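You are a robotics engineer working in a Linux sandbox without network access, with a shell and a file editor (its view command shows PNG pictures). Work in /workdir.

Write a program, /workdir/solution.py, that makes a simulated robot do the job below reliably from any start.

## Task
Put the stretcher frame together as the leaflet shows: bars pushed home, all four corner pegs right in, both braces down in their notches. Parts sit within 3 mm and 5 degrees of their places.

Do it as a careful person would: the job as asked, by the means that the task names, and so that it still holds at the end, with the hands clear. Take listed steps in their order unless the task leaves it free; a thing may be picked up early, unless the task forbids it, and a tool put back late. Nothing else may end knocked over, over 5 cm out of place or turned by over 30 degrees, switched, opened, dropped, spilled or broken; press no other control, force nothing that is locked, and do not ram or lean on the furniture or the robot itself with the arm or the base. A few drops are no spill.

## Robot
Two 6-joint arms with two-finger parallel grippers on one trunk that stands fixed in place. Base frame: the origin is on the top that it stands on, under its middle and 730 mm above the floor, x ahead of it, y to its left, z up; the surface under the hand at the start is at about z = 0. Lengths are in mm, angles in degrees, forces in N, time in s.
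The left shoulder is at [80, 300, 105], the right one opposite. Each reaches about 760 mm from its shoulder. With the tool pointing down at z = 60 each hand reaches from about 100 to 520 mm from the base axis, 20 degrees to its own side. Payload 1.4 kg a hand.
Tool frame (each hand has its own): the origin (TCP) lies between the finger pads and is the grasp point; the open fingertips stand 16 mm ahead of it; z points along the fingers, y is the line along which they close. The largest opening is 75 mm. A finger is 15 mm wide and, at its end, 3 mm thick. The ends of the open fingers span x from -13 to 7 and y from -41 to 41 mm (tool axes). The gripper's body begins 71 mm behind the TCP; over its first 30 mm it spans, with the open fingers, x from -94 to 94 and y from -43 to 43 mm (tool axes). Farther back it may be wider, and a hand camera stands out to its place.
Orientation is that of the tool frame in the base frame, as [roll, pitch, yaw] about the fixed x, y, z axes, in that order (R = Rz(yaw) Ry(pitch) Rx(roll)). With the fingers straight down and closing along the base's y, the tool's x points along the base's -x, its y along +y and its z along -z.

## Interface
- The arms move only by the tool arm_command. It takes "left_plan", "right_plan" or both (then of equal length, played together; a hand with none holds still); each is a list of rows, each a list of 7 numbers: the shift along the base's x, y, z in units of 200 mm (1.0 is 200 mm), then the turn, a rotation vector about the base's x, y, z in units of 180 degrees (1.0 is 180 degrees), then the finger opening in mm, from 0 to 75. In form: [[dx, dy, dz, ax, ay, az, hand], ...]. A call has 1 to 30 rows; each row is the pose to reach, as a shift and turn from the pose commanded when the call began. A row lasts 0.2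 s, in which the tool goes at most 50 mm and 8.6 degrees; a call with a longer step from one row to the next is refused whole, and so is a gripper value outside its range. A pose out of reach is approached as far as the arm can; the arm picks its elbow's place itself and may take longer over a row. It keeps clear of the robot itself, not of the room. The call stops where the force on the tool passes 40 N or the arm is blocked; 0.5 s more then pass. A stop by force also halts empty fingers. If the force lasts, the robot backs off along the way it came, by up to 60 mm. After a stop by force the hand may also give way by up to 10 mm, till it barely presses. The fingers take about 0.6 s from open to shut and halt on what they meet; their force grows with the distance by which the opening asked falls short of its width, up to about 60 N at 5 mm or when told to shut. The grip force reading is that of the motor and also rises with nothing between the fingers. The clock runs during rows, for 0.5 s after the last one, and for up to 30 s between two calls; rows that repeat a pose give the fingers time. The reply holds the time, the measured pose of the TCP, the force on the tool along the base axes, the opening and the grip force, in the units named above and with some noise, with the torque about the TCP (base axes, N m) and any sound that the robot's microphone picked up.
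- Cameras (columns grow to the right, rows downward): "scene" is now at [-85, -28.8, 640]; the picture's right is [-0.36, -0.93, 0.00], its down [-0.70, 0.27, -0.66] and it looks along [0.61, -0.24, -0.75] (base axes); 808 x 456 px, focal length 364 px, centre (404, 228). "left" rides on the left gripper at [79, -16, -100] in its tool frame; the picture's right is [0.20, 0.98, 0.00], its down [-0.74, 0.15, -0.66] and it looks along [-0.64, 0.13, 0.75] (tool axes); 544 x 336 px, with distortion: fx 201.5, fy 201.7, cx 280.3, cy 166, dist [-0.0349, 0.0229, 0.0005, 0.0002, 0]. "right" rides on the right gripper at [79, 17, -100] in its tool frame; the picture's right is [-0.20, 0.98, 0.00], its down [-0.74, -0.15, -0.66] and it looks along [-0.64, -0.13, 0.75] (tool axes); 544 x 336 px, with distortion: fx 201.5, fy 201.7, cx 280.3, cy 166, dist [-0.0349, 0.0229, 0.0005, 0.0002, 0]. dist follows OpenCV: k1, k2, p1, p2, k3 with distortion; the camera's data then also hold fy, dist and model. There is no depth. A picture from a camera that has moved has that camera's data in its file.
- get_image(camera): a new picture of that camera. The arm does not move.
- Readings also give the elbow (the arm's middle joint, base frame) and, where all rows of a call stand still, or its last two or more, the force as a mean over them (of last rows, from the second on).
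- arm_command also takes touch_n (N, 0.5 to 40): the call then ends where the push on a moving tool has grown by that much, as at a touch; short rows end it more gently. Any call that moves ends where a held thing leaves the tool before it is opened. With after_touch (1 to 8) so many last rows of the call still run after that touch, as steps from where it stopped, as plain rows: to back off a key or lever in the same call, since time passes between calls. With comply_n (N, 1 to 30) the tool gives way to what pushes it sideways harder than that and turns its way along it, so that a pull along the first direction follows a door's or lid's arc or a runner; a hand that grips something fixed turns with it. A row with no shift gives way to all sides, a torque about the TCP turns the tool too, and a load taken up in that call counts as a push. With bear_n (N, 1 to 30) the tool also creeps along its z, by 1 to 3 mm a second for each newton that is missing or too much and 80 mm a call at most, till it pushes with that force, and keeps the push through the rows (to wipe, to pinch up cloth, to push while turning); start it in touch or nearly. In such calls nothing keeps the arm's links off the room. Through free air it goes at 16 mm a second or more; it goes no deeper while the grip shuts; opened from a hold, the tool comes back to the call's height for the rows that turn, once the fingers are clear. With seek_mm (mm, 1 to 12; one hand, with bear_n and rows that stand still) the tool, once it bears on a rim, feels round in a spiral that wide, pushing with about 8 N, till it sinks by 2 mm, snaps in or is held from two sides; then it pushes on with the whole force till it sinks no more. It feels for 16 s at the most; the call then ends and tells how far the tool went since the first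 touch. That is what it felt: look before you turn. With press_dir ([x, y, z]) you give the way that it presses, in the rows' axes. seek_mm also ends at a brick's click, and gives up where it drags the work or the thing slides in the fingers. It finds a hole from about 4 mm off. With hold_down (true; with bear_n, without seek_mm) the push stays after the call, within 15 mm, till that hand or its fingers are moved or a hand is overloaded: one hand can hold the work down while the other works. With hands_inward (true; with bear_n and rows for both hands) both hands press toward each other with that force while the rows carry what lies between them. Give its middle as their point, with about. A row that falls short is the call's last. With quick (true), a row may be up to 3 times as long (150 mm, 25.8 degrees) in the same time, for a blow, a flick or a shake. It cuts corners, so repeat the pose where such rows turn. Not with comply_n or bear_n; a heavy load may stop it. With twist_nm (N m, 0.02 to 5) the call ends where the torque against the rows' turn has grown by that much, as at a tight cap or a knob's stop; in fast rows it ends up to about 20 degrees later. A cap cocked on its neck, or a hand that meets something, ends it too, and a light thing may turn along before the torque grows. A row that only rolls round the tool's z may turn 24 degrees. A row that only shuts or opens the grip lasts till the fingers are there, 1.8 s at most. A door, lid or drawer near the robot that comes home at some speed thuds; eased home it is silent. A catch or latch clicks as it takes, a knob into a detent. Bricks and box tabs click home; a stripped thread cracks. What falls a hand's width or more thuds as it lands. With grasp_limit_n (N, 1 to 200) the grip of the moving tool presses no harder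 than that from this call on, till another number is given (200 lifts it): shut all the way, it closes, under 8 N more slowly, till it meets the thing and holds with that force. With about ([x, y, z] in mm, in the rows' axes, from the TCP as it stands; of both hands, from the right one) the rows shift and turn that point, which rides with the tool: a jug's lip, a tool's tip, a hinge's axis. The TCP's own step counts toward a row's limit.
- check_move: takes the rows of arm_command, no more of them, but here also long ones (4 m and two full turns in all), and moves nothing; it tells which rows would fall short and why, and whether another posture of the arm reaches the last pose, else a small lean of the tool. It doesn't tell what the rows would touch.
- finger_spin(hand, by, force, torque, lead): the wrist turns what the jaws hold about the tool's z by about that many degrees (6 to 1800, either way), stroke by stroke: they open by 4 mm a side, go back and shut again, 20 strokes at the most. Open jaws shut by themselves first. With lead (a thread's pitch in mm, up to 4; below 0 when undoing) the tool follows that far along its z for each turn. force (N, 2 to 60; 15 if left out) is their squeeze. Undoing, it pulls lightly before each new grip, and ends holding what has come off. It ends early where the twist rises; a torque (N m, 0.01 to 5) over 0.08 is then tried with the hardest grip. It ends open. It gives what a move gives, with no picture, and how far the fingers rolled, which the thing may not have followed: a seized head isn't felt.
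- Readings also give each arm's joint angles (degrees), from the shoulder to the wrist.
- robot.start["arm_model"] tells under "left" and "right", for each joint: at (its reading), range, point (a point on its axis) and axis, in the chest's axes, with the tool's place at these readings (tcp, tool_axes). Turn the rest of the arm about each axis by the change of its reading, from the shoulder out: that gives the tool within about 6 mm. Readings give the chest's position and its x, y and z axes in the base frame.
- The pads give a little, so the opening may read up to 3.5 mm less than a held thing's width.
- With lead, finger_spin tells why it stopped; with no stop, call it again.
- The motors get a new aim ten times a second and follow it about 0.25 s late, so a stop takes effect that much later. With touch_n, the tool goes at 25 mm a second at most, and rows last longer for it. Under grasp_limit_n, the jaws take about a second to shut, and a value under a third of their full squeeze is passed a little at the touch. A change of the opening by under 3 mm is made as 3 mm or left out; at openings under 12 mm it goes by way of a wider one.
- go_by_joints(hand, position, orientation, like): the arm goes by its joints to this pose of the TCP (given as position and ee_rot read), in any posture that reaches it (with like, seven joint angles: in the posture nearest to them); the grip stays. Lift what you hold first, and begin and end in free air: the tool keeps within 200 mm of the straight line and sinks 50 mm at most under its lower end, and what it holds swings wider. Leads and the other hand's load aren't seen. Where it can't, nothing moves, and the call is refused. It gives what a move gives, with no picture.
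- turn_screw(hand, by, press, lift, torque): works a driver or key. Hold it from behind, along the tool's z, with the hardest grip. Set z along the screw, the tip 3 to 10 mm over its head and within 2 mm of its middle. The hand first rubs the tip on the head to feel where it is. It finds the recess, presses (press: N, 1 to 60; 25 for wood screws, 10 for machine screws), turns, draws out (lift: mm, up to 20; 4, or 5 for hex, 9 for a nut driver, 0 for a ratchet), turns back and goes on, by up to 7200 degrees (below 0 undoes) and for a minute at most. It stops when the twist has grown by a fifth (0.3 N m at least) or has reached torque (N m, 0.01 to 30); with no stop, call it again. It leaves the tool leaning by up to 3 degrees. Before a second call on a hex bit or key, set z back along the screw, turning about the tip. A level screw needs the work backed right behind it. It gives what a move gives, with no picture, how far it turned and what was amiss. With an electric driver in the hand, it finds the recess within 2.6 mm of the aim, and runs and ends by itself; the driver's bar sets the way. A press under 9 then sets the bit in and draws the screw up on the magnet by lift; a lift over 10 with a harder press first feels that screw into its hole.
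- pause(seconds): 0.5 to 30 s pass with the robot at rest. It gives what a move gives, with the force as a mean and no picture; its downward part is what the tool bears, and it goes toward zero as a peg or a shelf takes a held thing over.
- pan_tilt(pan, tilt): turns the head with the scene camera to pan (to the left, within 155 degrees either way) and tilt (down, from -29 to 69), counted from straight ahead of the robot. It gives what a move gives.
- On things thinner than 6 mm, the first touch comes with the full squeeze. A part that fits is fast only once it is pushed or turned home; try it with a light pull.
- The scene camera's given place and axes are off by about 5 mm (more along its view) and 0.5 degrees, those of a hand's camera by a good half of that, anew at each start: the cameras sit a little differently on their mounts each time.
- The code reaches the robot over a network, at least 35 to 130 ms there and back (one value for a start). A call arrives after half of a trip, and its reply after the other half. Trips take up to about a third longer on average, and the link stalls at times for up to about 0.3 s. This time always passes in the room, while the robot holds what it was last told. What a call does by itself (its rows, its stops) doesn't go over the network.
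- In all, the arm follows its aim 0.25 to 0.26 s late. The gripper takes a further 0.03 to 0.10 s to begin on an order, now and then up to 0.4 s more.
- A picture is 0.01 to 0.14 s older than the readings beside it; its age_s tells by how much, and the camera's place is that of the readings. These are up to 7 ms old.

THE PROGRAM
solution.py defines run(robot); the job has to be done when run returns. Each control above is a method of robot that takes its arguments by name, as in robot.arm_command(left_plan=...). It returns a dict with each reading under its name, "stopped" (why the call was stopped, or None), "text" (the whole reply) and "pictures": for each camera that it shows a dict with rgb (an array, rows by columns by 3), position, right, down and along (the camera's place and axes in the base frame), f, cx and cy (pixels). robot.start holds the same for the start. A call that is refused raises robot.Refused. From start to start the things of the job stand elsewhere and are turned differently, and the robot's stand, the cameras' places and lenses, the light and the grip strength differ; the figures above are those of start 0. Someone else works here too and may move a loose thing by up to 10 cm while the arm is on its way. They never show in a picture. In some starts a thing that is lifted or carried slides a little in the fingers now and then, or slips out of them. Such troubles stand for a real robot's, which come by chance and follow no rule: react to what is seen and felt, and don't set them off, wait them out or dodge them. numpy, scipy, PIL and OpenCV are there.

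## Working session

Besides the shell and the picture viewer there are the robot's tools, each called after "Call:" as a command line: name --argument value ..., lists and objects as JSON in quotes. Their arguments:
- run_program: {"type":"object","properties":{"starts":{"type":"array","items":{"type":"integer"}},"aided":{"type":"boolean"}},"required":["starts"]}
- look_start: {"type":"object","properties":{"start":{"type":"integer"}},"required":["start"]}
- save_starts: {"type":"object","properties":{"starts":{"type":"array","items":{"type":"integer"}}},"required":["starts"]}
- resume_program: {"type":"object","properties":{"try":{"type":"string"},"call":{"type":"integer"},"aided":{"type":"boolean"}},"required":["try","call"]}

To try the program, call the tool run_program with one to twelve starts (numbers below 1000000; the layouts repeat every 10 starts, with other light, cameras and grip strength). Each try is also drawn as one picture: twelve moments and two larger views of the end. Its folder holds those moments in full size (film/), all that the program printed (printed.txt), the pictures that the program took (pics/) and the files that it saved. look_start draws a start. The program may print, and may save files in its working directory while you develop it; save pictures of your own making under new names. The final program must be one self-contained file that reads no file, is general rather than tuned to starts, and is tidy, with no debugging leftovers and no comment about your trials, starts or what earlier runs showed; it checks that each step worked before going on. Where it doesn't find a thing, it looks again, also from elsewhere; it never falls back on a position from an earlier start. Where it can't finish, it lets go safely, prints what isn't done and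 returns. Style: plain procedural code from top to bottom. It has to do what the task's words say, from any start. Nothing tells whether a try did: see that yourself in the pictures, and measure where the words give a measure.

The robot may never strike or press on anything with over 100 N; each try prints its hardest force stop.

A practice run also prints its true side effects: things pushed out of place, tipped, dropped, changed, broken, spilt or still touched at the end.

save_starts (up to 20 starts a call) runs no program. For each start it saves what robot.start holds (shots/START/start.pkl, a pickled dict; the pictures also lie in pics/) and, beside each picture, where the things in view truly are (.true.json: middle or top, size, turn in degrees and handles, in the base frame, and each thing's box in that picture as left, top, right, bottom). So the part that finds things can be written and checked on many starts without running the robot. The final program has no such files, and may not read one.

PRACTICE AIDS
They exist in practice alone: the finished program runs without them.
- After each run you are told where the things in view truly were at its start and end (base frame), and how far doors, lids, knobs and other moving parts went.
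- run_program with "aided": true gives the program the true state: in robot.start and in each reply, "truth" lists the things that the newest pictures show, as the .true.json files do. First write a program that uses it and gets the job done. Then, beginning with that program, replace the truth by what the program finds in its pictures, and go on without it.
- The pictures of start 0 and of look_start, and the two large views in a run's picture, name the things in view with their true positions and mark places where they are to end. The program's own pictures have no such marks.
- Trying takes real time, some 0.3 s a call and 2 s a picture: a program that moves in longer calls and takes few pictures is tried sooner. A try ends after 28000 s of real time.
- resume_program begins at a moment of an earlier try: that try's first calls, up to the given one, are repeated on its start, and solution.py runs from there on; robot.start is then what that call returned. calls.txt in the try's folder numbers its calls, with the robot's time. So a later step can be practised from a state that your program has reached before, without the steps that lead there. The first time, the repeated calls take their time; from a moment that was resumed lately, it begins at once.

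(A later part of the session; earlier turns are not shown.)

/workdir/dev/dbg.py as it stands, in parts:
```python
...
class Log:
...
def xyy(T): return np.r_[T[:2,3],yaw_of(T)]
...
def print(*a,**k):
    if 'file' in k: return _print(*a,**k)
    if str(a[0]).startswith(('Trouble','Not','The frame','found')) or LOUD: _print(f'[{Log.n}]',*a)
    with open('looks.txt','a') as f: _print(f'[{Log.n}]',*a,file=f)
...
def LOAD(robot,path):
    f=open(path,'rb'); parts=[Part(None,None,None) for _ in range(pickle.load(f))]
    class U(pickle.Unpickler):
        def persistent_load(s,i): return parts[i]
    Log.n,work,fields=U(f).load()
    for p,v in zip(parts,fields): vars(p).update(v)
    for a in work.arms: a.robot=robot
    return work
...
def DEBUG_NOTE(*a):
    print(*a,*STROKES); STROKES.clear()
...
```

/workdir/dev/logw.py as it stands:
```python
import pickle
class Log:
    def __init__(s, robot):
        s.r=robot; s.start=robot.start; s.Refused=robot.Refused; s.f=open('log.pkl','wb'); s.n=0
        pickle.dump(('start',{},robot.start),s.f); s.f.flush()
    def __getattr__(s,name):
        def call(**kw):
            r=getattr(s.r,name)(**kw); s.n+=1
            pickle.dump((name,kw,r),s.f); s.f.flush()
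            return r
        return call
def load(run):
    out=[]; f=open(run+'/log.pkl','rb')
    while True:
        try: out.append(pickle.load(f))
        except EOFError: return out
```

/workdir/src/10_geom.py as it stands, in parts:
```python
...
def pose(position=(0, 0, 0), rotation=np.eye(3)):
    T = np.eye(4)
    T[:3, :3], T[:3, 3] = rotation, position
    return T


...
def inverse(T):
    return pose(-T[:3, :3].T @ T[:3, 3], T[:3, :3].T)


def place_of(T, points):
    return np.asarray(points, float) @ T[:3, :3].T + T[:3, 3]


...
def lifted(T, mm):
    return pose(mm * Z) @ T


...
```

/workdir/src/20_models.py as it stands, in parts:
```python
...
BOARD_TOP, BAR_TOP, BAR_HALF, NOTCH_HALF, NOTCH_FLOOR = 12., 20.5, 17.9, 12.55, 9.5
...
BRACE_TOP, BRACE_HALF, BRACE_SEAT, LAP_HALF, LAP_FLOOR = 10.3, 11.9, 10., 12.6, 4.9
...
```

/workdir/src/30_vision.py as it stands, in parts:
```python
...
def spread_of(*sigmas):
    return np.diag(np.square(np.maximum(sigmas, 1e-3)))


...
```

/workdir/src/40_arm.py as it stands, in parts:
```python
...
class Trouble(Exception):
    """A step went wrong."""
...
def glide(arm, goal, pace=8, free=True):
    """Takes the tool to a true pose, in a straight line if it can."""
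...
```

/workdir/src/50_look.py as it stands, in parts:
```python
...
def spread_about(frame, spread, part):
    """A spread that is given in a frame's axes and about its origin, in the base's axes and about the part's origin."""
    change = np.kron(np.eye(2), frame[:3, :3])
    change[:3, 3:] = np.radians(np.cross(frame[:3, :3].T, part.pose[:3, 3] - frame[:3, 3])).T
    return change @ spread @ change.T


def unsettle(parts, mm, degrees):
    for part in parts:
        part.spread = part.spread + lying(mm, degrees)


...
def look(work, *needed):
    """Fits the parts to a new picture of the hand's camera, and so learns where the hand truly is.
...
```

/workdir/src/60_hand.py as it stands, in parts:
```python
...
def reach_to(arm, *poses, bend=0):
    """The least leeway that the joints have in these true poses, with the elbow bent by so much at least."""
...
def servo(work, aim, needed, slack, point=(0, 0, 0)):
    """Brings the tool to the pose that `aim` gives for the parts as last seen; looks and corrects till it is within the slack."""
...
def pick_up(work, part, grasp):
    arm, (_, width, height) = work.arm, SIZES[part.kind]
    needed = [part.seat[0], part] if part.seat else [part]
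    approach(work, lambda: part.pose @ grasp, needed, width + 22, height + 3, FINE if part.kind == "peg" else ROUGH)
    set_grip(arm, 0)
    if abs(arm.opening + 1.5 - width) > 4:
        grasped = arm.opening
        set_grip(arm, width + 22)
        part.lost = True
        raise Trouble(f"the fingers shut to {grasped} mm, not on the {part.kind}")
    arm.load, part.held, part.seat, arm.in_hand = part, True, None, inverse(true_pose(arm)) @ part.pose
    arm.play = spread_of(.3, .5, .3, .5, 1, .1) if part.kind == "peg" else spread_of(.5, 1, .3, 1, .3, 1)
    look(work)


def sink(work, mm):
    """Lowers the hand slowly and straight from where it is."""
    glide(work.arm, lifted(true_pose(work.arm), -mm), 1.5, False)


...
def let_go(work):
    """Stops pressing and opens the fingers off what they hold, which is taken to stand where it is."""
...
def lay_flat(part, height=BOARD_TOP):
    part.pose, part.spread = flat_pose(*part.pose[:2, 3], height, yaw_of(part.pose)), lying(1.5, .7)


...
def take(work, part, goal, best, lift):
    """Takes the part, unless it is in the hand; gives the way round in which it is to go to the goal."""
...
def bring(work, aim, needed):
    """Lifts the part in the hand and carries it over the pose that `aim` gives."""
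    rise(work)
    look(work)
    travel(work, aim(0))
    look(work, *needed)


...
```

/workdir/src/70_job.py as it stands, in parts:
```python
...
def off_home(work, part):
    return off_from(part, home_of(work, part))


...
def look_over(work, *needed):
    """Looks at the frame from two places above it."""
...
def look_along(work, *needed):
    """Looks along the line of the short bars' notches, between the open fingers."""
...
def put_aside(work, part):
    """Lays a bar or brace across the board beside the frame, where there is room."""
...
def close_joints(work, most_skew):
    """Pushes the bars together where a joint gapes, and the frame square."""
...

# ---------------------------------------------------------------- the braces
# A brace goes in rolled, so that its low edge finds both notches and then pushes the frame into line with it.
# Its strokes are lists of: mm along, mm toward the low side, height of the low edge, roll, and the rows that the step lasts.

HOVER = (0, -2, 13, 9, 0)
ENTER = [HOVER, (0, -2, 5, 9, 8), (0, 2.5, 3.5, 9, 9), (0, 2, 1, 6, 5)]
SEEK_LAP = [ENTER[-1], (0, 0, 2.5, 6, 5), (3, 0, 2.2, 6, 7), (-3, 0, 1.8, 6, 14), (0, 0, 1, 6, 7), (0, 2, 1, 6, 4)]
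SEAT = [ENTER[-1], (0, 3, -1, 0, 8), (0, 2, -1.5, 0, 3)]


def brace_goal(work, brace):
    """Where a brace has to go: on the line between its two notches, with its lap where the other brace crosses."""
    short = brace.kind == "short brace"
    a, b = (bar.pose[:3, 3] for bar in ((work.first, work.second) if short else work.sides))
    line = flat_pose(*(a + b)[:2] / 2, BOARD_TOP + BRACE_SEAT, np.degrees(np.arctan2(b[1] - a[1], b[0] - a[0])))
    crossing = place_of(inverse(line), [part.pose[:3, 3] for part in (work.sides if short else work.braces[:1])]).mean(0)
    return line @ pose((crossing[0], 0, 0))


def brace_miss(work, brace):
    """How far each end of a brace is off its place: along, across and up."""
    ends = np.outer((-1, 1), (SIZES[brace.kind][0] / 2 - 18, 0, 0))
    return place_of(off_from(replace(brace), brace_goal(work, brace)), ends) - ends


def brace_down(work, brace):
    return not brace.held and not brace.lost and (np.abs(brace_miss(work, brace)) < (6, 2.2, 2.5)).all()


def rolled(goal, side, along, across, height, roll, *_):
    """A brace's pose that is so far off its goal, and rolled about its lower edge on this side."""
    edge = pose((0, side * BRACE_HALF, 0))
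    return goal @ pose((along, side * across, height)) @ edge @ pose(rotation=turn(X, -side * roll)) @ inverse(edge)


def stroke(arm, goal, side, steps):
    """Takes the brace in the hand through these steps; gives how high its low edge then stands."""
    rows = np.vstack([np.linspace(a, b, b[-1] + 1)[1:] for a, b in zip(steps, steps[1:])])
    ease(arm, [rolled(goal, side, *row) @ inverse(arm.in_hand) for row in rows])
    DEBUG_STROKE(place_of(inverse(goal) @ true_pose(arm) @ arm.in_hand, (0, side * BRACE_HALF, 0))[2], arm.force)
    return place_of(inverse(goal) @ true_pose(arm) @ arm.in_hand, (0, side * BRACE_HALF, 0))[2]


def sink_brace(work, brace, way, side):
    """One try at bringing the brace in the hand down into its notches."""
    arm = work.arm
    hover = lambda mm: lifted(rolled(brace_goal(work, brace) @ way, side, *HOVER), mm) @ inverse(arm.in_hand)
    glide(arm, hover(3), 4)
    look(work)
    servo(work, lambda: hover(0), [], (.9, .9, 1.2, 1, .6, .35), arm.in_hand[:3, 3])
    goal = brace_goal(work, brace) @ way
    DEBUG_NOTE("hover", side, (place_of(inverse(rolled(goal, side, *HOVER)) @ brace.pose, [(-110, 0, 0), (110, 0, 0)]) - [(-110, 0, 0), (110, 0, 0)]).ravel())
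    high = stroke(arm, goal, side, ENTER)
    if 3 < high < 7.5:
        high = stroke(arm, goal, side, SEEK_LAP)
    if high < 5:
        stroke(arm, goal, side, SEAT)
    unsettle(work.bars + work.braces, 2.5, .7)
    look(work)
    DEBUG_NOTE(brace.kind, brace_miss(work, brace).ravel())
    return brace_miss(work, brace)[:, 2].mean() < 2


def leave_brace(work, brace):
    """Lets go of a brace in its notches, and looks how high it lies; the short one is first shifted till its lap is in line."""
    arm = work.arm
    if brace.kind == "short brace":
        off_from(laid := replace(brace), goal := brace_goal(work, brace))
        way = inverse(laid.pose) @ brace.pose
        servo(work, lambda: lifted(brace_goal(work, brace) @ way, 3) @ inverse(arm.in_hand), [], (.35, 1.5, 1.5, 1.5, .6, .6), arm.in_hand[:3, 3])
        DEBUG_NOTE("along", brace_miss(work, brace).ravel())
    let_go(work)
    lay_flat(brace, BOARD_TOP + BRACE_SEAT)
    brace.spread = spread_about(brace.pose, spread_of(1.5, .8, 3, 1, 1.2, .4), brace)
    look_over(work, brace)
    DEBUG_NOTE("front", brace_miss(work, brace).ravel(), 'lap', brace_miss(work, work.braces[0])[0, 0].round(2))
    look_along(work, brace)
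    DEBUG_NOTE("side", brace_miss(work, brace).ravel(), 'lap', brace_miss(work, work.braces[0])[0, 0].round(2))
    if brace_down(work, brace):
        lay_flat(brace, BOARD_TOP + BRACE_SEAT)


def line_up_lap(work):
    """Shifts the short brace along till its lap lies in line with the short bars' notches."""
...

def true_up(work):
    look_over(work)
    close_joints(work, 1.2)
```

```bash
cd /workdir && cat runs/021_start31/printed.txt | cut -c1-260
```

```text
[456] side -1 way 1.0 goal [ 358.5 -320.8   -1.4] q [ -9.4   6.5 114.7  58.7  80.1  -5.2] inhand [-43.7  -0.1  15.9] [  0.2 179.1   0.4]
[457] hover | read along -0.8 across -2.5 -2.5 h 12.1 13.6 roll 8.8 | seen along -0.8 across -2.5 -2.5 h 12.1 13.8 roll 8.8 | F [0.  1.1 2.6] | lag [ 0.   1.   0.4  0.8 -0.7  0.4] | T [([352.0, -314.0, 42.0], 178.0, 9, [34.0, 50.0])]
[459] (0, -2, 10, 9) | read along -0.5 across -2.3 -2.4 h 9.2 9.7 roll 8.9 | seen along -0.8 across -2.6 -2.8 h 9.6 9.4 roll 8.9 | F [-0.5 -1.   4.1] | lag [-0.4  1.2  0.7 -0.7 -0.6 -0.8] | T [([352.0, -314.0, 39.0], 179.0, 9, [29.0, 48.0])]
[461] (0, -2, 7.5, 9) | read along 2.1 across -1.9 -2.8 h 6.9 9.0 roll 9.1 | seen along 1.9 across -2.1 -2.9 h 6.8 9.0 roll 9.1 | F [ 0.6 -1.   4.3] | lag [-0.4  1.1  1.1 -0.6 -0.4 -0.5] | T [([354.0, -314.0, 37.0], 179.0, 9, [29.0, 45.0])]
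[463] (0, -2, 5, 9) | read along 2.1 across -2.0 -3.0 h 6.2 8.5 roll 9.2 | seen along 2.0 across -2.1 -2.8 h 6.4 8.6 roll 9.1 | F [-1.8 -1.   5.6] | lag [-0.3  1.3  1.3 -0.9  1.1  0.9] | T [([354.0, -314.0, 37.0], 179.0, 10, [29.0, 44.0])]
[465] (0, 0, 5, 9) | read along 2.2 across -0.4 -2.5 h 6.1 7.9 roll 9.2 | seen along 3.0 across 0.1 -2.0 h 6.1 8.5 roll 9.1 | F [-5.8 -3.1  1.2] | lag [-0.5  1.1 -0.8  0.7  1.1 -0.4] | T [([355.0, -316.0, 37.0], 179.0, 10, [29.0, 44.0])]
[467] (0, 2.5, 4.5, 9) | read along 3.0 across 0.4 -1.5 h 6.1 8.7 roll 9.0 | seen along 2.9 across 0.1 -1.9 h 5.6 8.4 roll 9.0 | F [ 0.5 -1.4  6.3] | lag [-0.9  1.3  1.5  0.8  0.9 -0.9] | T [([355.0, -316.0, 36.0], 179.0, 10, [28.0, 44.0])]
[469] (0, 4.5, 4, 9) | read along 0.6 across 1.6 0.4 h 3.6 4.1 roll 9.1 | seen along 1.1 across 0.3 -0.7 h 3.6 4.7 roll 9.1 | F [ 0.5 -3.8  4.2] | lag [-0.9  1.   1.   1.   1.1 -1. ] | T [([353.0, -317.0, 34.0], 179.0, 10, [26.0, 41.0])]
[471] (0, 4, 1, 6) | read along 1.6 across 0.2 -0.8 h 2.6 5.1 roll 7.3 | seen along 0.9 across 0.3 -0.5 h 2.6 4.4 roll 7.2 | F [6.  1.3 2.2] | lag [ 0.2 -1.   1.2 -1.1  2.1  1. ] | T [([353.0, -317.0, 32.0], 179.0, 8, [25.0, 40.0])]
[479] side 1 way 1.0 goal [ 358.5 -321.    -1.3] q [  0.4   7.6 113.5  59.8  97.    5.2] inhand [-43.5   0.   15.4] [  0.5 178.4   1.2]
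[480] hover | read along 0.3 across -1.0 -1.1 h 14.6 12.6 roll 9.0 | seen along -0.0 across -0.9 -0.8 h 14.6 13.2 roll 9.2 | F [-4.8 -0.8 -2.3] | lag [ 0.3  0.4 -0.7  0.7 -0.5 -0.8] | T [([353.0, -317.0, 43.0], 178.0, 8, [33.0, 52.0])]
[482] (0, -2, 10, 9) | read along 0.7 across -1.8 -1.2 h 10.2 10.7 roll 8.9 | seen along -0.2 across -1.4 -0.3 h 10.3 10.2 roll 9.3 | F [0.1 1.8 4.2] | lag [-0.4  1.   1.2 -1.  -0.4 -0.6] | T [([353.0, -317.0, 39.0], 179.0, 8, [30.0, 48.0])]
[484] (0, -2, 7.5, 9) | read along 1.7 across -1.4 -0.2 h 7.8 9.4 roll 9.3 | seen along 2.1 across -1.4 -0.8 h 8.1 9.2 roll 10.0 | F [-0.5  2.5  5.7] | lag [-0.7  1.1  1.2 -0.8 -0.8 -0.8] | T [([355.0, -317.0, 38.0], 178.0, 8, [30.0, 46.0])]
[486] (0, -2, 5, 9) | read along 2.4 across -1.4 -1.2 h 5.6 7.4 roll 9.3 | seen along 2.8 across -1.4 -1.2 h 4.9 7.9 roll 9.7 | F [1.  2.4 4.8] | lag [-0.6  1.   1.4 -0.9 -0.8 -1. ] | T [([355.0, -317.0, 36.0], 179.0, 7, [28.0, 44.0])]
[488] (0, 0, 5, 9) | read along 1.7 across -0.9 -0.5 h 5.0 7.2 roll 9.5 | seen along 2.7 across -1.3 -1.0 h 4.5 8.2 roll 9.7 | F [ 0.8 -0.7  4.7] | lag [ 0.1  1.3  1.3  1.1 -1.1  0.6] | T [([355.0, -317.0, 36.0], 179.0, 7, [27.0, 44.0])]
[490] (0, 2.5, 4.5, 9) | read along 2.2 across 0.4 0.2 h 5.8 7.3 roll 9.5 | seen along 2.5 across -0.3 -0.4 h 5.7 7.7 roll 9.6 | F [-4.7 -2.6 -0.6] | lag [ 0.4  1.  -0.8  0.7 -1.1  0.6] | T [([355.0, -316.0, 36.0], 178.0, 7, [29.0, 43.0])]
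[492] (0, 4.5, 4, 9) | read along -0.0 across 0.1 -0.3 h 4.1 4.0 roll 9.6 | seen along -0.1 across -0.5 -0.3 h 3.9 4.3 roll 9.6 | F [-0.  -3.9  2.6] | lag [ 0.8  1.   1.1  0.7 -1.2  0.9] | T [([353.0, -316.0, 33.0], 178.0, 7, [26.0, 41.0])]
[494] (0, 4, 1, 6) | read along 1.4 across -0.4 -0.3 h 0.1 1.7 roll 7.4 | seen along 0.7 across -0.4 -0.1 h 0.6 1.7 roll 7.2 | F [1.4 1.1 5.3] | lag [-0.4  1.1  0.9 -0.6 -1.9 -0.8] | T [([353.0, -316.0, 30.0], 178.0, 5, [23.0, 37.0])]
[500] hover 1 [ 0.3 -0.7  1.3  0.2  0.1  0.1]
[502] short brace [ 0.3 -2.6  9.   0.3 -0.8 10.9] 7.9(11)
[507] hover -1 [ 0.4  0.   1.3  0.4 -0.6 -0.2]
[509] short brace [-1.3  0.5  8.2 -1.3  0.1  9.3] 7.8(4)
[535] hover 1 [ 0.7  0.1  2.1  0.7 -0.5 -0.5]
[538] short brace [-1.9 -0.3  0.4 -1.9  0.6  1. ] -0.5(3) -0.1(6)
[549] along [ 0.  -0.1  4.5  0.   0.2  3.5]
[556] frame A [ 256.  -317.4  -91.6] S0 [-0.04, -0.21, -0.33] S1 [0.03, -1.29, -0.06] B [1.94, -0.2, -0.07] sb [0.02, -0.99, -0.39]
[556] front [-0.  -0.3 -0.2 -0.   0.3 -0.5] lap -0.03
[558] frame A [ 255.4 -317.6  -91.4] S0 [0.85, -0.33, -0.33] S1 [0.49, -1.22, -0.17] B [2.14, 0.75, -0.25] sb [0.51, -1.04, -0.5]
[558] side [-0.2 -0.1  0.3 -0.2  0.2 -0.6] lap -0.21
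[591] side -1 way -1.0 goal [ 357.7 -321.2   88.6] q [ -6.6  10.8 109.2  64.3  89.3  87.9] inhand [-30.4  -0.3  16.7] [-177.1    0.4   -0.4]
[592] hover | read along 0.6 across -1.2 -2.7 h 12.8 13.3 roll 9.0 | seen along 0.6 across -1.3 -2.8 h 12.8 13.3 roll 9.1 | F [ 0.9  4.8 -0.3] | lag [-0.2 -1.1  0.3  0.8 -0.5 -0.5] | T [([352.0, -314.0, 42.0], 89.0, 6, [35.0, 49.0])]
[594] (0, -2, 10, 9) | read along 0.1 across -3.7 -3.3 h 8.3 7.5 roll 9.2 | seen along -0.2 across -4.5 -4.5 h 8.9 8.1 roll 9.3 | F [0.4 2.1 3.4] | lag [-0.5  1.   0.3 -0.6  0.5  0.6] | T [([349.0, -314.0, 38.0], 88.0, 6, [31.0, 45.0])]
[596] (0, -2, 7.5, 9) | read along -0.1 across -4.4 -4.1 h 8.4 7.9 roll 9.3 | seen along 0.1 across -4.5 -4.4 h 8.1 8.2 roll 9.2 | F [1.5 0.3 4.2] | lag [-0.5  1.1  0.8 -1.4 -0.9 -1. ] | T [([349.0, -314.0, 38.0], 88.0, 6, [31.0, 44.0])]
[598] (0, -2, 5, 9) | read along 0.1 across -4.0 -4.2 h 8.0 7.9 roll 9.2 | seen along 0.1 across -4.3 -4.3 h 7.9 8.2 roll 9.1 | F [ 0.8 -0.2  6.2] | lag [-0.6  1.4  1.  -1.7 -0.9 -1. ] | T [([349.0, -314.0, 37.0], 88.0, 6, [31.0, 44.0])]
[600] (0, 0, 5, 9) | read along 0.1 across -1.8 -1.0 h 7.4 8.1 roll 9.3 | seen along -0.3 across -1.4 -0.5 h 7.4 7.5 roll 9.4 | F [ 1.2 -5.4  0.1] | lag [-0.5  1.2 -1.1  0.2 -0.8  0.7] | T [([353.0, -315.0, 37.0], 88.0, 6, [30.0, 44.0])]
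[602] (0, 2.5, 4.5, 9) | read along 0.7 across 0.3 0.0 h 6.9 6.9 roll 9.3 | seen along 0.2 across -0.3 -0.7 h 6.9 6.9 roll 9.3 | F [-0.6 -6.4 -0.7] | lag [ 0.2  1.3 -1.4 -1.7 -0.8 -1. ] | T [([353.0, -314.0, 37.0], 88.0, 6, [30.0, 43.0])]
[604] (0, 4.5, 4, 9) | read along 0.5 across -0.1 -0.6 h 4.2 4.7 roll 9.8 | seen along 0.3 across -0.6 -0.9 h 4.3 4.4 roll 9.6 | F [-1.2 -9.3 -1.2] | lag [ 0.2  1.2 -1.7 -1.7 -0.7 -0.9] | T [([353.0, -314.0, 34.0], 88.0, 7, [27.0, 41.0])]
[606] (0, 4, 1, 6) | read along 0.2 across 0.2 -0.2 h 5.1 4.2 roll 6.6 | seen along 0.5 across -0.5 -0.6 h 4.0 4.2 roll 6.8 | F [-0.3  5.9  4.1] | lag [-0.5 -0.9  1.1 -2.3 -1.  -1. ] | T [([353.0, -314.0, 34.0], 88.0, 4, [27.0, 40.0])]
[611] side 1 way -1.0 goal [ 357.6 -321.2   88.5] q [ -7.6  -5.5 127.2  44.1  87.5  87.3] inhand [-30.5  -0.3  17.4] [-177.1    0.4   -0.4]
[612] hover | read along 0.0 across -1.6 -1.9 h 12.9 12.8 roll 9.3 | seen along -0.0 across -1.4 -1.9 h 12.9 12.6 roll 9.2 | F [ 0.2 -4.8  1.9] | lag [-0.3 -1.1  0.6 -0.9  0.7  0.8] | T [([353.0, -314.0, 43.0], 88.0, 12, [35.0, 51.0])]
[614] (0, -2, 10, 9) | read along -0.1 across -1.0 -1.8 h 9.3 9.1 roll 8.8 | seen along 0.6 across -1.7 -1.9 h 9.1 9.9 roll 9.0 | F [ 0.8 -0.5  3.1] | lag [-0.4  0.8  0.8 -1.  -0.9 -1.1] | T [([354.0, -314.0, 40.0], 88.0, 12, [31.0, 48.0])]
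[616] (0, -2, 7.5, 9) | read along -0.4 across -1.0 -0.6 h 7.4 6.3 roll 8.8 | seen along -1.1 across -0.7 -1.0 h 7.7 6.0 roll 8.6 | F [-0.1 -0.3  4.4] | lag [-0.5  0.9  0.7 -1.   0.4 -0.9] | T [([353.0, -315.0, 37.0], 88.0, 12, [28.0, 46.0])]
[618] (0, -2, 5, 9) | read along -0.5 across -1.0 -1.2 h 5.8 5.4 roll 9.0 | seen along 0.2 across -1.6 -1.2 h 5.6 5.7 roll 9.1 | F [1.5 1.9 4.2] | lag [-0.4  1.1  0.8 -1.1 -0.9 -0.8] | T [([353.0, -314.0, 36.0], 88.0, 12, [28.0, 44.0])]
[620] (0, 0, 5, 9) | read along 0.4 across -1.3 -1.5 h 5.8 6.1 roll 9.4 | seen along 0.5 across -0.8 -1.2 h 5.2 6.0 roll 9.3 | F [ 0.1 -7.   1.7] | lag [-0.5 -1.1  0.9 -0.8 -0.8  0.7] | T [([353.0, -314.0, 36.0], 88.0, 13, [28.0, 44.0])]
[622] (0, 2.5, 4.5, 9) | read along 0.2 across 0.7 1.2 h 6.5 6.6 roll 9.5 | seen along 0.2 across 0.4 0.8 h 6.4 6.3 roll 9.4 | F [ 0.5 -6.6  0. ] | lag [-0.4 -1.   1.   1.1  0.7 -0.8] | T [([351.0, -314.0, 37.0], 88.0, 13, [28.0, 45.0])]
[624] (0, 4.5, 4, 9) | read along -0.1 across 2.1 2.9 h 6.8 6.5 roll 9.9 | seen along 0.4 across 1.0 1.3 h 7.6 7.4 roll 9.6 | F [ 1.3 -7.2  1.7] | lag [-0.4 -0.7  0.8  1.4  0.8 -0.7] | T [([349.0, -314.0, 37.0], 88.0, 13, [29.0, 46.0])]
[626] (0, 4, 1, 6) | read along 0.6 across 1.8 2.2 h 4.6 5.3 roll 6.5 | seen along -0.1 across 0.9 1.1 h 5.6 5.5 roll 6.4 | F [-0.6  6.5  0.3] | lag [ 0.3  1.1 -0.8  0.6  0.8  0.8] | T [([349.0, -315.0, 35.0], 88.0, 10, [27.0, 42.0])]
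```

```bash
cd /workdir && cat dev/dv.py; cat > dev/t25.py <<'EOF'
exec(open('/workdir/dev/dv.py').read())
import sys
def allp(f):
    f=open(f,'rb'); o=[]
    while True:
        try: o.append(pickle.load(f))
        except EOFError: return o
for run in sys.argv[1:]:
    last=None
    for n,pic,cam,parts,mount,op,d,es in allp(run+'/looks.pkl'):
        held=[p for p in parts if p['held'] and p['kind']!='peg']
        if not held: last=None; continue
        p=held[0]; T=inverse(cam@inverse(mount))@p['pose']
        yv=T[:3,1]*np.sign(T[1,1])
        mid=place_of(T,(-(inverse(T)[0,3])*-1,0,5))
        if last!=p['name']: print(); print(run[-7:],p['name'],n,end=': ')
        last=p['name']
        print(f"({mid[1]:.1f} r{np.degrees(yv[2]):.1f} y{np.degrees(yv[0]):.1f})",end=' ')
print()
EOF
python3 dev/t25.py runs/021_start31 runs/019_start33 runs/019_start37 runs/019_start30 | cut -c1-420
```

```text
import sys,glob,json,pickle
sys.path.insert(0,'/workdir/dev')
from logw import load
for f in sorted(glob.glob('/workdir/src/[0-9]*.py')): exec(compile(open(f).read(),f,'exec'))
np.set_printoptions(precision=2,suppress=True,linewidth=220)
def truth_parts(things,spread=None):
    P=[]
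    for t in things:
        c=t['centre']; n=t['name']; y=t['yaw']; sp=lying(.5,.4) if spread is None else spread.copy()
        k={'long stretcher bar':'long bar','short stretcher bar':'short bar','short cross brace':'short brace','long cross brace':'long brace','corner peg':'peg','peg holder':'holder','work board':'board'}.get(n)
        if k is None: continue
        if k in('short bar','holder'): y+=90
        z={'board':0,'peg':34.5}.get(k,12)
        P.append(Part(k,flat_pose(c[0],c[1],z,y),lying(.001,.001) if k=='board' else sp))
    P.sort(key=lambda p:p.kind!='board')
    return P
def tool(r,h): return pose(r[h+'_position'],Rotation.from_euler('xyz',r[h+'_ee_rot'],degrees=True).as_matrix())
def overlay(view,s=3,extra=None):
    im=cv2.resize(view.rgb.astype(np.uint8)[:,:,::-1],None,fx=s,fy=s,interpolation=cv2.INTER_CUBIC)
    m=cv2.resize(view.hidden,None,fx=s,fy=s,interpolation=cv2.INTER_NEAREST)>0
    im[m]=im[m]//2+np.array([60,0,40],np.uint8)
    if hasattr(view,'debug'):
        samples,offsets,match,motion,step,good=view.debug
        px=samples.pixels+samples.normals*(motion@step)[:,None]
        for p,g,w in zip(px,good,samples.weight):
            cv2.circle(im,tuple(np.round(((p+.5)*s-.5)*8).astype(int)),8 if s<3 else 11,((0,200,0) if w>.5 else (200,200,0)) if g else (0,0,255),-1,cv2.LINE_AA,3)
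    return im
def looks_of(run):
    f=open(run+'/looks.pkl','rb'); D={}
    while True:
        try: r=pickle.load(f)
        except EOFError: break
        if r[1]['rgb'].ndim<3: r[1]['rgb']=cv2.imdecode(r[1]['rgb'],1)
        D[r[0]]=r
    return D

start31 sb 441: (-0.1 r0.3 y-0.1) (-0.0 r0.1 y-0.1) (-0.2 r-0.0 y-0.0) (-0.2 r0.1 y0.0) (-0.2 r0.2 y0.1) (-0.2 r0.2 y0.1) (-0.2 r0.2 y0.1) (-0.2 r0.2 y0.1) (-0.2 r0.2 y0.1) (-0.2 r0.2 y0.1) (-0.2 r0.3 y0.1) (-0.2 r0.3 y0.1) (-0.2 r0.5 y0.1) (-0.2 r0.5 y0.1) (-0.2 r0.6 y0.3) (-0.2 r0.8 y0.3) (-0.1 r0.9 y0.4) (-0.2 r1.4 y0.4) (-0.3 r2.1 y0.3) (-0.2 r2.6 y0.2) (-0.2 r2.6 y0.1) (-0.3 r2.7 y0.1) (-0.2 r2.7 y0.2) (-0.2 r2.
start31 lb 577: (-0.4 r1.1 y0.3) (-0.5 r1.7 y0.4) (-0.1 r2.5 y0.2) (-0.2 r2.8 y0.2) (-0.3 r3.0 y0.2) (-0.2 r2.9 y0.3) (-0.3 r3.0 y0.2) (-0.2 r2.9 y0.3) (-0.2 r2.9 y0.3) (-0.2 r2.7 y0.3) (-0.3 r3.1 y0.2) (-0.2 r3.0 y0.2) (-0.2 r2.9 y0.2) (-0.3 r3.1 y0.2) (-0.2 r3.0 y0.2) (-0.2 r2.8 y0.2) (-0.2 r3.0 y0.2) (-0.2 r2.8 y0.3) (-0.2 r3.0 y0.3) (-0.2 r3.0 y0.3) (-0.3 r3.0 y0.2) (-0.3 r3.0 y0.2) (-0.2 r3.1 y0.2) (-0.3 r2.9 y0
start33 S0 27: (-0.0 r0.1 y0.1) (-0.0 r0.0 y0.1) (-0.0 r0.0 y0.1) (-0.0 r0.0 y0.0) (-0.0 r-0.0 y-0.0) (-0.0 r-0.1 y0.0) (-0.0 r-0.1 y0.0) (-0.0 r-0.1 y0.0) 
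start33 S1 149: (0.1 r-0.7 y0.7) (0.1 r-0.7 y0.7) (0.1 r-0.8 y0.7) (0.0 r-0.6 y0.6) (0.0 r-0.7 y0.6) (0.0 r-0.7 y0.5) 
start33 B 225: (0.0 r-0.1 y0.1) (-0.0 r-0.2 y0.0) (-0.0 r-0.2 y0.1) (-0.1 r-0.1 y0.1) (-0.1 r-0.1 y0.1) (-0.0 r-0.2 y0.0) (-0.0 r-0.3 y0.0) (-0.0 r-0.2 y0.0) 
start33 sb 545: (-0.2 r1.4 y0.2) (0.1 r1.3 y0.1) (-0.2 r1.1 y0.2) (-0.2 r1.1 y0.2) (-0.2 r1.1 y0.2) (-0.3 r1.5 y0.3) (-0.3 r1.4 y0.2) (-0.3 r1.5 y0.1) (-0.2 r1.5 y0.1) (-0.3 r1.5 y0.1) (-0.3 r1.5 y0.1) (-0.3 r1.6 y0.1) (-0.2 r1.5 y-0.1) (-0.1 r1.5 y-0.0) 
start33 sb 608: (-0.0 r0.7 y-0.0) (-0.1 r1.2 y-0.0) (-0.1 r1.4 y0.1) (-0.1 r1.5 y-0.1) (-0.1 r1.5 y-0.1) (-0.1 r1.6 y-0.1) 
start33 lb 654: (-0.3 r1.6 y0.3) (-0.5 r2.0 y0.3) (-0.5 r2.0 y0.3) (-0.5 r2.0 y0.3) (-0.5 r2.0 y0.3) (-0.1 r2.0 y0.2) (-0.2 r1.6 y0.2) (-0.2 r2.1 y0.2) (-0.2 r1.9 y0.2) (-0.2 r2.0 y0.1) (-0.2 r1.8 y0.1) (-0.3 r1.9 y0.0) (-0.3 r1.8 y0.1) (-0.3 r1.9 y0.0) (-0.3 r1.8 y0.0) (-0.3 r1.8 y0.0) 
start37 S0 27: (0.1 r0.2 y0.2) (0.0 r0.1 y0.2) (-0.0 r0.2 y0.2) (-0.0 r0.3 y0.2) (-0.0 r0.2 y0.2) (0.0 r0.1 y0.2) (0.0 r0.1 y0.1) (0.0 r0.0 y0.1) 
start37 S1 100: (0.0 r-0.0 y0.0) (0.0 r-0.0 y0.1) (0.0 r-0.2 y0.1) (-0.0 r0.1 y0.1) (-0.0 r0.2 y0.0) (-0.0 r0.2 y0.0) (-0.0 r0.2 y0.0) (0.0 r0.1 y0.0) 
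start37 B 179: (0.1 r0.3 y-0.5) (0.1 r-0.1 y-0.4) (0.1 r0.0 y-0.4) (0.0 r0.1 y-0.5) (0.0 r0.3 y-0.4) (0.0 r0.3 y-0.4) (-0.0 r0.4 y-0.3) (-0.0 r0.4 y-0.3) 
start37 sb 510: (-0.0 r0.5 y0.2) (0.1 r0.7 y0.2) (-0.1 r0.7 y0.2) (-0.1 r0.7 y0.3) (-0.0 r0.8 y0.3) (-0.0 r0.7 y0.3) (-0.0 r0.6 y0.3) (-0.0 r0.6 y0.3) (-0.1 r0.6 y0.2) (-0.0 r0.5 y0.2) (-0.0 r0.5 y0.1) (-0.0 r0.5 y0.2) (-0.0 r0.4 y0.1) (-0.0 r0.6 y-0.2) (0.0 r0.7 y-0.1) (-0.0 r0.8 y-0.1) (0.1 r1.1 y-0.1) (0.1 r1.3 y-0.1) (0.1 r1.3 y-0.1) (0.1 r1.2 y-0.1) (0.1 r1.2 y-0.1) 
start37 lb 648: (-0.0 r0.8 y0.2) (0.0 r0.8 y0.2) (-0.0 r0.8 y0.2) (-0.0 r0.8 y0.2) (-0.2 r0.5 y0.2) (0.2 r0.8 y0.3) (0.3 r0.4 y0.3) (0.1 r1.1 y0.2) (0.1 r1.1 y0.2) (0.1 r0.9 y0.1) (0.1 r1.0 y0.1) (-0.2 r1.4 y-0.4) (-0.0 r0.7 y-0.2) (-0.1 r0.2 y-0.2) (-0.1 r0.8 y-0.2) (-0.1 r0.9 y-0.2) (-0.2 r1.0 y-0.2) (-0.1 r1.1 y-0.1) (-0.1 r1.1 y-0.1) (-0.1 r1.1 y-0.1) (-0.1 r1.2 y-0.1) 
start30 S0 34: (0.1 r0.2 y-0.0) (0.1 r0.2 y0.1) (0.1 r0.2 y0.0) (0.1 r0.1 y0.1) (0.1 r0.2 y0.0) 
start30 S1 109: (0.1 r-0.0 y-0.0) (0.1 r-0.1 y0.0) (0.1 r-0.2 y0.0) (0.1 r-0.1 y0.0) (0.1 r-0.1 y0.0) (0.1 r-0.1 y0.0) (0.1 r-0.1 y0.0) 
start30 B 179: (0.1 r-0.1 y0.1) (0.1 r-0.4 y0.0) (0.1 r-0.4 y0.1) (0.1 r-0.2 y0.1) (0.0 r-0.1 y0.1) (0.1 r-0.1 y0.1) (0.0 r0.0 y0.1) (0.1 r-0.2 y0.1) 
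start30 sb 647: (0.0 r0.7 y-0.4) (0.1 r0.8 y-0.4) (-0.1 r0.8 y-0.3) (0.0 r0.7 y-0.2) (0.1 r0.7 y-0.1) (0.1 r0.8 y-0.0) (0.1 r0.7 y0.0) (0.0 r0.5 y0.0) (0.1 r0.4 y0.2) (0.0 r0.4 y0.2) (0.1 r0.5 y0.2) (0.1 r0.6 y0.2) (0.1 r0.5 y0.1) (0.1 r0.5 y0.2) (0.1 r0.6 y0.2) 
start30 sb 721: (0.1 r0.3 y0.1) (0.1 r0.3 y0.1) (0.1 r0.4 y0.1) (0.2 r0.5 y0.2) (0.1 r0.2 y0.6) (0.2 r0.5 y0.2) 
start30 lb 769: (0.0 r0.6 y0.2) (0.0 r0.6 y0.2) (0.0 r0.6 y0.2) (0.0 r0.6 y0.2) (-0.1 r0.5 y0.3) (-0.0 r0.5 y0.2) (-0.0 r0.1 y0.2) (-0.1 r0.5 y0.2) (-0.1 r0.4 y0.2) (-0.0 r0.6 y0.3) (-0.1 r0.7 y0.2) (-0.1 r0.7 y0.2) (-0.1 r0.7 y0.2) (-0.1 r0.7 y0.2) (-0.1 r0.6 y0.2) (-0.1 r0.7 y0.2) (-0.1 r0.7 y0.2) (-0.1 r0.8 y0.2) (-0.1 r1.3 y0.4) (-0.1 r1.6 y0.4) (-0.1 r1.7 y0.4) (-0.1 r1.8 y0.4) (-0.1 r2.1 y0.5) (0.2 r2.2 y0.4) (
start30 sb 1247: (0.1 r0.4 y0.1) (0.1 r0.5 y0.2) (0.1 r0.5 y0.2) 
start30 lb 1328: (0.0 r0.5 y-0.1) (0.1 r0.7 y-0.1) (-0.0 r0.7 y-0.1) (-0.0 r0.4 y-0.0) (0.0 r0.1 y0.0) (-0.0 r0.5 y0.1) (-0.1 r0.6 y0.1) (-0.1 r0.5 y0.1) (-0.1 r0.5 y0.1) (-0.1 r0.6 y0.2) (-0.1 r0.6 y0.2) (-0.1 r0.4 y0.2) (-0.1 r0.7 y0.2) (-0.2 r0.7 y0.2) (-0.1 r0.7 y0.2) (-0.1 r0.6 y0.2) (-0.3 r1.0 y-0.0) (-0.2 r0.4 y-0.0) (-0.3 r0.1 y-0.0) (-0.3 r0.5 y0.0) (-0.3 r0.4 y0.0) (-0.2 r0.5 y0.1) (-0.2 r0.6 y0.0) (-0.3 r0
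start30 sb 1802: (0.1 r0.2 y-0.1) (0.1 r0.4 y-0.1) (0.1 r0.4 y-0.2) (0.1 r0.5 y-0.1) 
start30 lb 1835: (0.0 r-0.3 y0.0) (0.2 r0.1 y0.0) (0.0 r0.2 y-0.0) (-0.1 r0.6 y0.1) (-0.1 r0.7 y0.1) (-0.1 r0.5 y0.2) (-0.1 r0.8 y0.2) (-0.0 r0.7 y0.3) (-0.1 r0.8 y0.2) (-0.1 r0.7 y0.2) (-0.1 r0.7 y0.3) (-0.2 r0.7 y0.2) (-0.1 r0.6 y0.3) 
```

```bash
cd /workdir && cp -r src bak/src_0600 && python3 - <<'EOF'
import re
p='src/70_job.py'; s=open(p).read()
a=s.index('# ---------------------------------------------------------------- the braces'); b=s.index('def brace_goal')
s=s[:a]+'''# ---------------------------------------------------------------- the braces
# A brace goes in rolled, so that its low edge finds the notches and then pushes them into line with it.
# Its strokes are lists of: mm along, mm toward the low side, height of the low edge, roll, and the rows that the step lasts.

HOVER = (0, -4, 13, 9, 0)
ENTER = [HOVER, (0, -4, 4, 9, 7), (-3, -1, 3.5, 9, 4), (3, 2, 3, 9, 5), (-3, 5, 2.5, 9, 5), (3, 6, 1.5, 8, 5), (0, 4, 1, 7, 4)]
LAP_LEAD = 7  # the long brace enters this far short of its place, so that its full depth pushes the short brace's lap into line
SEEK_LAP = [(-LAP_LEAD, 4, 1, 7, 0), (-LAP_LEAD, 1, 1, 3, 4), (6, 1, 1, 3, 26), (0, 1, 0, 3, 10)]
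SEAT = [(0, 1, 0, 3, 0), (1.5, 1, -2, 0, 4), (-1.5, 0, -3, 0, 4), (0, 0, -3, 0, 3)]


'''+s[b:]
a=s.index('def sink_brace'); b=s.index('def true_up')
s=s[:a]+'''def sink_brace(work, brace, way, side):
    """One try at bringing the brace in the hand down into its notches."""
    arm, lead = work.arm, pose((-LAP_LEAD * (brace.kind == "long brace"), 0, 0))
    hover = lambda mm: lifted(rolled(brace_goal(work, brace) @ way @ lead, side, *HOVER), mm) @ inverse(arm.in_hand)
    glide(arm, hover(3), 4)
    look(work)
    servo(work, lambda: hover(0), [], (1.3, 1.3, 1.5, 1, .6, .45), arm.in_hand[:3, 3])
    goal = brace_goal(work, brace) @ way
    DEBUG_NOTE("hover", side, (place_of(inverse(rolled(goal @ lead, side, *HOVER)) @ brace.pose, [(-110, 0, 0), (110, 0, 0)]) - [(-110, 0, 0), (110, 0, 0)]).ravel())
    high = stroke(arm, goal @ lead, side, ENTER)
    for _ in range(2):
        if lead[0, 3] and 2.5 < high < 7:
            high = stroke(arm, goal, side, SEEK_LAP)
    if high < 4.5:
        stroke(arm, goal, side, SEAT)
    unsettle(work.bars + work.braces, 2.5, .7)
    look(work)
    DEBUG_NOTE(brace.kind, brace_miss(work, brace).ravel(), 'frame moved', xyy(inverse(goal) @ brace_goal(work, brace) @ way))
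    return brace_miss(work, brace)[:, 2].mean() < 2


def leave_brace(work, brace):
    """Lets go of a brace in its notches, and looks how high it lies."""
    let_go(work)
    lay_flat(brace, BOARD_TOP + BRACE_SEAT)
    brace.spread = spread_about(brace.pose, spread_of(1.5, .8, 3, 1, 1.2, .4), brace)
    look_over(work, brace)
    DEBUG_NOTE("front", brace_miss(work, brace).ravel(), 'lap', brace_miss(work, work.braces[0])[0, 0].round(2))
    look_along(work, brace)
    DEBUG_NOTE("side", brace_miss(work, brace).ravel(), 'lap', brace_miss(work, work.braces[0])[0, 0].round(2))
    if brace_down(work, brace):
        lay_flat(brace, BOARD_TOP + BRACE_SEAT)


def fit_brace(work, brace):
    arm = work.arm
    if not brace.held:
        look_over(work)
        close_joints(work, 1.8)
    way = take(work, brace, brace_goal(work, brace), -30 if brace.kind == "long brace" else -45, 40)
    hover = lambda side: rolled(brace_goal(work, brace) @ way, side, *HOVER) @ inverse(arm.in_hand)
    lap = (inverse(brace_goal(work, brace) @ way) @ work.braces[0].pose)[1, 3]
    sides = sorted((-1, 1), key=lambda side: (reach_to(arm, hover(side), bend=40) < 2, side * lap))
    bring(work, lambda mm: hover(sides[0]), [])
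    for side in sides + sides:
        if reach_to(arm, hover(side)) > 1:
            if sink_brace(work, brace, way, side):
                return leave_brace(work, brace)
            sink(work, -7)
    put_aside(work, brace)
    raise Trouble(f"the {brace.kind} doesn't go down")


'''+s[b:]
open(p,'w').write(s)
p='src/60_hand.py'; s=open(p).read()
s=s.replace("else spread_of(.5, 1, .3, 1, .3, 1)","else spread_of(.5, .6, .3, .03, .3, .5)")
open(p,'w').write(s)
EOF
cat > dev/e7.py <<'EOF'

CK='__CK__'
LOUD=True
class TLog(Log):
    def __getattr__(s,name):
        call=Log.__getattr__(s,name)
        def c(**kw):
            r=call(**kw)
            if 'truth' in r: TLog.truth=r['truth']
            return r
        return c
def truth_of(name):
    t=TLog.truth
    t=t['things'] if isinstance(t,dict) else t
    return [(x['centre'],x['yaw'],x['tilt'],x['foot_top_z']) for x in t if x['name']==name]
def run(robot):
    robot=TLog(robot); work=LOAD(robot,CK); arm=work.arm
    for brace in work.braces:
        way = take(work, brace, brace_goal(work, brace), -30 if brace.kind == "long brace" else -45, 40)
        hover = lambda side: rolled(brace_goal(work, brace) @ way, side, *HOVER) @ inverse(arm.in_hand)
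        bring(work, lambda mm: hover(-1), [])
        for k,side in enumerate((-1,1)*4):
            if k: sink(work,-13 if ok else -7)
            lap = (inverse(brace_goal(work, brace) @ way) @ work.braces[0].pose)[1, 3]
            ok=sink_brace(work,brace,way,side)
            print('   =>',ok,'lap toward low',round(side*lap,1),truth_of(brace.kind.replace(' ',' cross ')),'skew',off_home(work,work.second)[0,3].round(1))
            if k>=5 and ok and brace.kind=='short brace': break
        leave_brace(work,brace)
EOF
./mkr e7 019_start31 430; echo ok
```

```text
ok
```

Call:
resume_program --try "019_start31" --call 430 --aided true

```text
start 31: the program ran to its end; ended at 1237 s after 231 calls; force stops 0; side effects: none; picture: runs/022_start31/film.png
truly, at the start (base frame, mm): long stretcher bar middle [251.0, -314.0, 23.0], turned 89.0 degrees; long stretcher bar middle [369.0, -691.0, 23.0], turned 180.0 degrees; short stretcher bar middle [382.0, -542.0, 23.0], turned 87.0 degrees; short stretcher bar middle [371.0, -91.0, 23.0], turned 91.0 degrees; short cross brace middle [371.0, -616.0, 18.0], turned 179.0 degrees; long cross brace middle [382.0, -16.0, 18.0], turned 179.0 degrees; corner peg middle [469.0, 67.0, 32.0], turned 89.0 degrees; corner peg middle [419.0, 68.0, 32.0], turned 89.0 degrees; corner peg middle [369.0, 69.0, 32.0], turned 89.0 degrees; corner peg middle [319.0, 70.0, 32.0], turned 89.0 degrees; work board middle [376.0, -316.0, 6.0], turned 89.0 degrees; peg holder middle [394.0, 68.0, 24.0], turned 89.0 degrees
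truly, at the end (base frame, mm): long stretcher bar middle [255.0, -296.0, 23.0], turned 86.0 degrees; long stretcher bar middle [460.0, -308.0, 23.0], turned 86.0 degrees; short stretcher bar middle [349.0, -434.0, 23.0], turned 86.0 degrees; short stretcher bar middle [366.0, -170.0, 23.0], turned 86.0 degrees; short cross brace middle [358.0, -302.0, 28.0], turned 176.0 degrees; long cross brace middle [358.0, -301.0, 32.0], turned 86.0 degrees; corner peg middle [451.0, -440.0, 30.0], turned 12.0 degrees; corner peg middle [468.0, -177.0, 30.0], turned 41.0 degrees; corner peg middle [247.0, -428.0, 30.0], turned 12.0 degrees; corner peg middle [264.0, -164.0, 30.0], turned 71.0 degrees; work board middle [376.0, -316.0, 6.0], turned 89.0 degrees; peg holder middle [396.0, 71.0, 24.0], turned 90.0 degrees; leaflet middle [24.0, -613.0, 133.0], turned 89.0 degrees
 [-1.18, 0.72, 0.1] S1 [-1.0, -0.19, 0.3] B [0.06, -0.23, 0.06] sb [-0.65, 0.03, 0.07]
[517] side [ 0.4 -0.1 -1.2  0.4  0.2  0. ] lap 0.36
[541] hover -1 [-1.1 -0.6 -1.  -1.1  0.3 -0.1]
[547] long brace [ 2.   0.6 -1.1  2.   2.3 -2. ] frame moved [-0.  -0.4  0. ] 3.4(3) -2.2(3) -1.5(1)
[547]    => True lap toward low 0.7 [([357.0, -315.0, 28.0], 88.0, 1, [22.0, 33.0])] skew -0.0
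[553] hover 1 [-1.5 -0.6  0.1 -1.5 -0.5 -0. ]
[561] long brace [-0.9 -1.   4.3 -0.9  2.1  2.8] frame moved [ 0.3 -0.7 -0.3] 2.9(-1) 2.7(7) 2.7(7) 2.2(3)
[561]    => False lap toward low -2.3 [([357.0, -312.0, 33.0], 88.0, 0, [27.0, 39.0])] skew -1.1
[568] hover -1 [-0.6 -1.1 -0.7 -0.7 -0.6  2. ]
[574] long brace [ 2.  -0.4 -1.9  2.   1.3 -2. ] frame moved [ 0.8 -0.4 -0.2] 4.0(4) -2.1(3) -1.2(2)
[574]    => True lap toward low 0.9 [([358.0, -312.0, 28.0], 88.0, 0, [22.0, 33.0])] skew -0.4
[582] hover 1 [ 1.   0.1 -0.9  1.   0.8  0.7]
[590] long brace [ 2.2 -2.4 -2.7  2.2  0.6 -1.8] frame moved [ 0.9 -0.3 -0.1] 2.7(-1) 2.5(7) -1.4(3) -2.7(1)
[590]    => True lap toward low -1.1 [([357.0, -311.0, 28.0], 87.0, 0, [22.0, 33.0])] skew -0.6
[605] hover -1 [-1.2 -1.7  0.6 -1.2 -0.8  0.1]
[611] long brace [ 2.1 -2.2 -1.7  2.1  0.4 -2.9] frame moved [ 0.3 -0.8 -0.3] 3.6(3) -2.5(4) -1.9(0)
[611]    => True lap toward low -0.5 [([358.0, -307.0, 28.0], 87.0, 0, [22.0, 33.0])] skew -0.3
[618] hover 1 [-1.   0.4 -0.  -1.  -0.7  0.6]
[622] long brace [ 6.7 -0.9  1.3  6.7  0.9  4.9] frame moved [1.3 0.1 0.1] 2.2(-1) 2.5(4)
[622]    => False lap toward low -0.2 [([358.0, -310.0, 33.0], 87.0, 1, [26.0, 40.0])] skew -1.6
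[634] hover -1 [-0.7 -0.3  1.6 -0.7 -0.5  0.9]
[640] long brace [ 2.2 -1.5 -2.   2.2  0.4 -2.9] frame moved [ 0.3 -0.4 -0.2] 3.5(3) -2.1(4) -1.9(2)
[640]    => True lap toward low 0.2 [([359.0, -303.0, 28.0], 87.0, 0, [22.0, 33.0])] skew -1.1
[646] hover 1 [-2.1 -0.2  0.3 -2.1 -0.1 -1.3]
[652] long brace [ 1.1 -0.8  3.2  1.1 -0.1  2.1] frame moved [0.6 0.3 0.1] 2.6(-0) 2.3(6) 2.2(3)
[652]    => False lap toward low -0.3 [([358.0, -301.0, 33.0], 86.0, 0, [27.0, 38.0])] skew -2.0
[659] frame A [ 259.3 -308.6  -93.1] S0 [-0.45, 0.81, 0.02] S1 [-0.5, -0.05, 0.17] B [-0.81, -0.32, -0.44] sb [-0.73, -0.21, 0.08] lb [-0.83, 0.59, -0.03]
[659] front [-1.   1.   0.5 -1.1  0.9  8.1] lap -0.34
[661] frame A [ 259.  -308.6  -93.1] S0 [-0.17, 0.78, 0.08] S1 [-0.06, -0.15, 0.04] B [-0.54, 0.54, -0.23] sb [0.12, 0.25, 0.16] lb [-1.81, 0.75, -0.17]
[661] side [-1.5  1.2 -0.3 -1.7  0.2  8.9] lap 0.15
```

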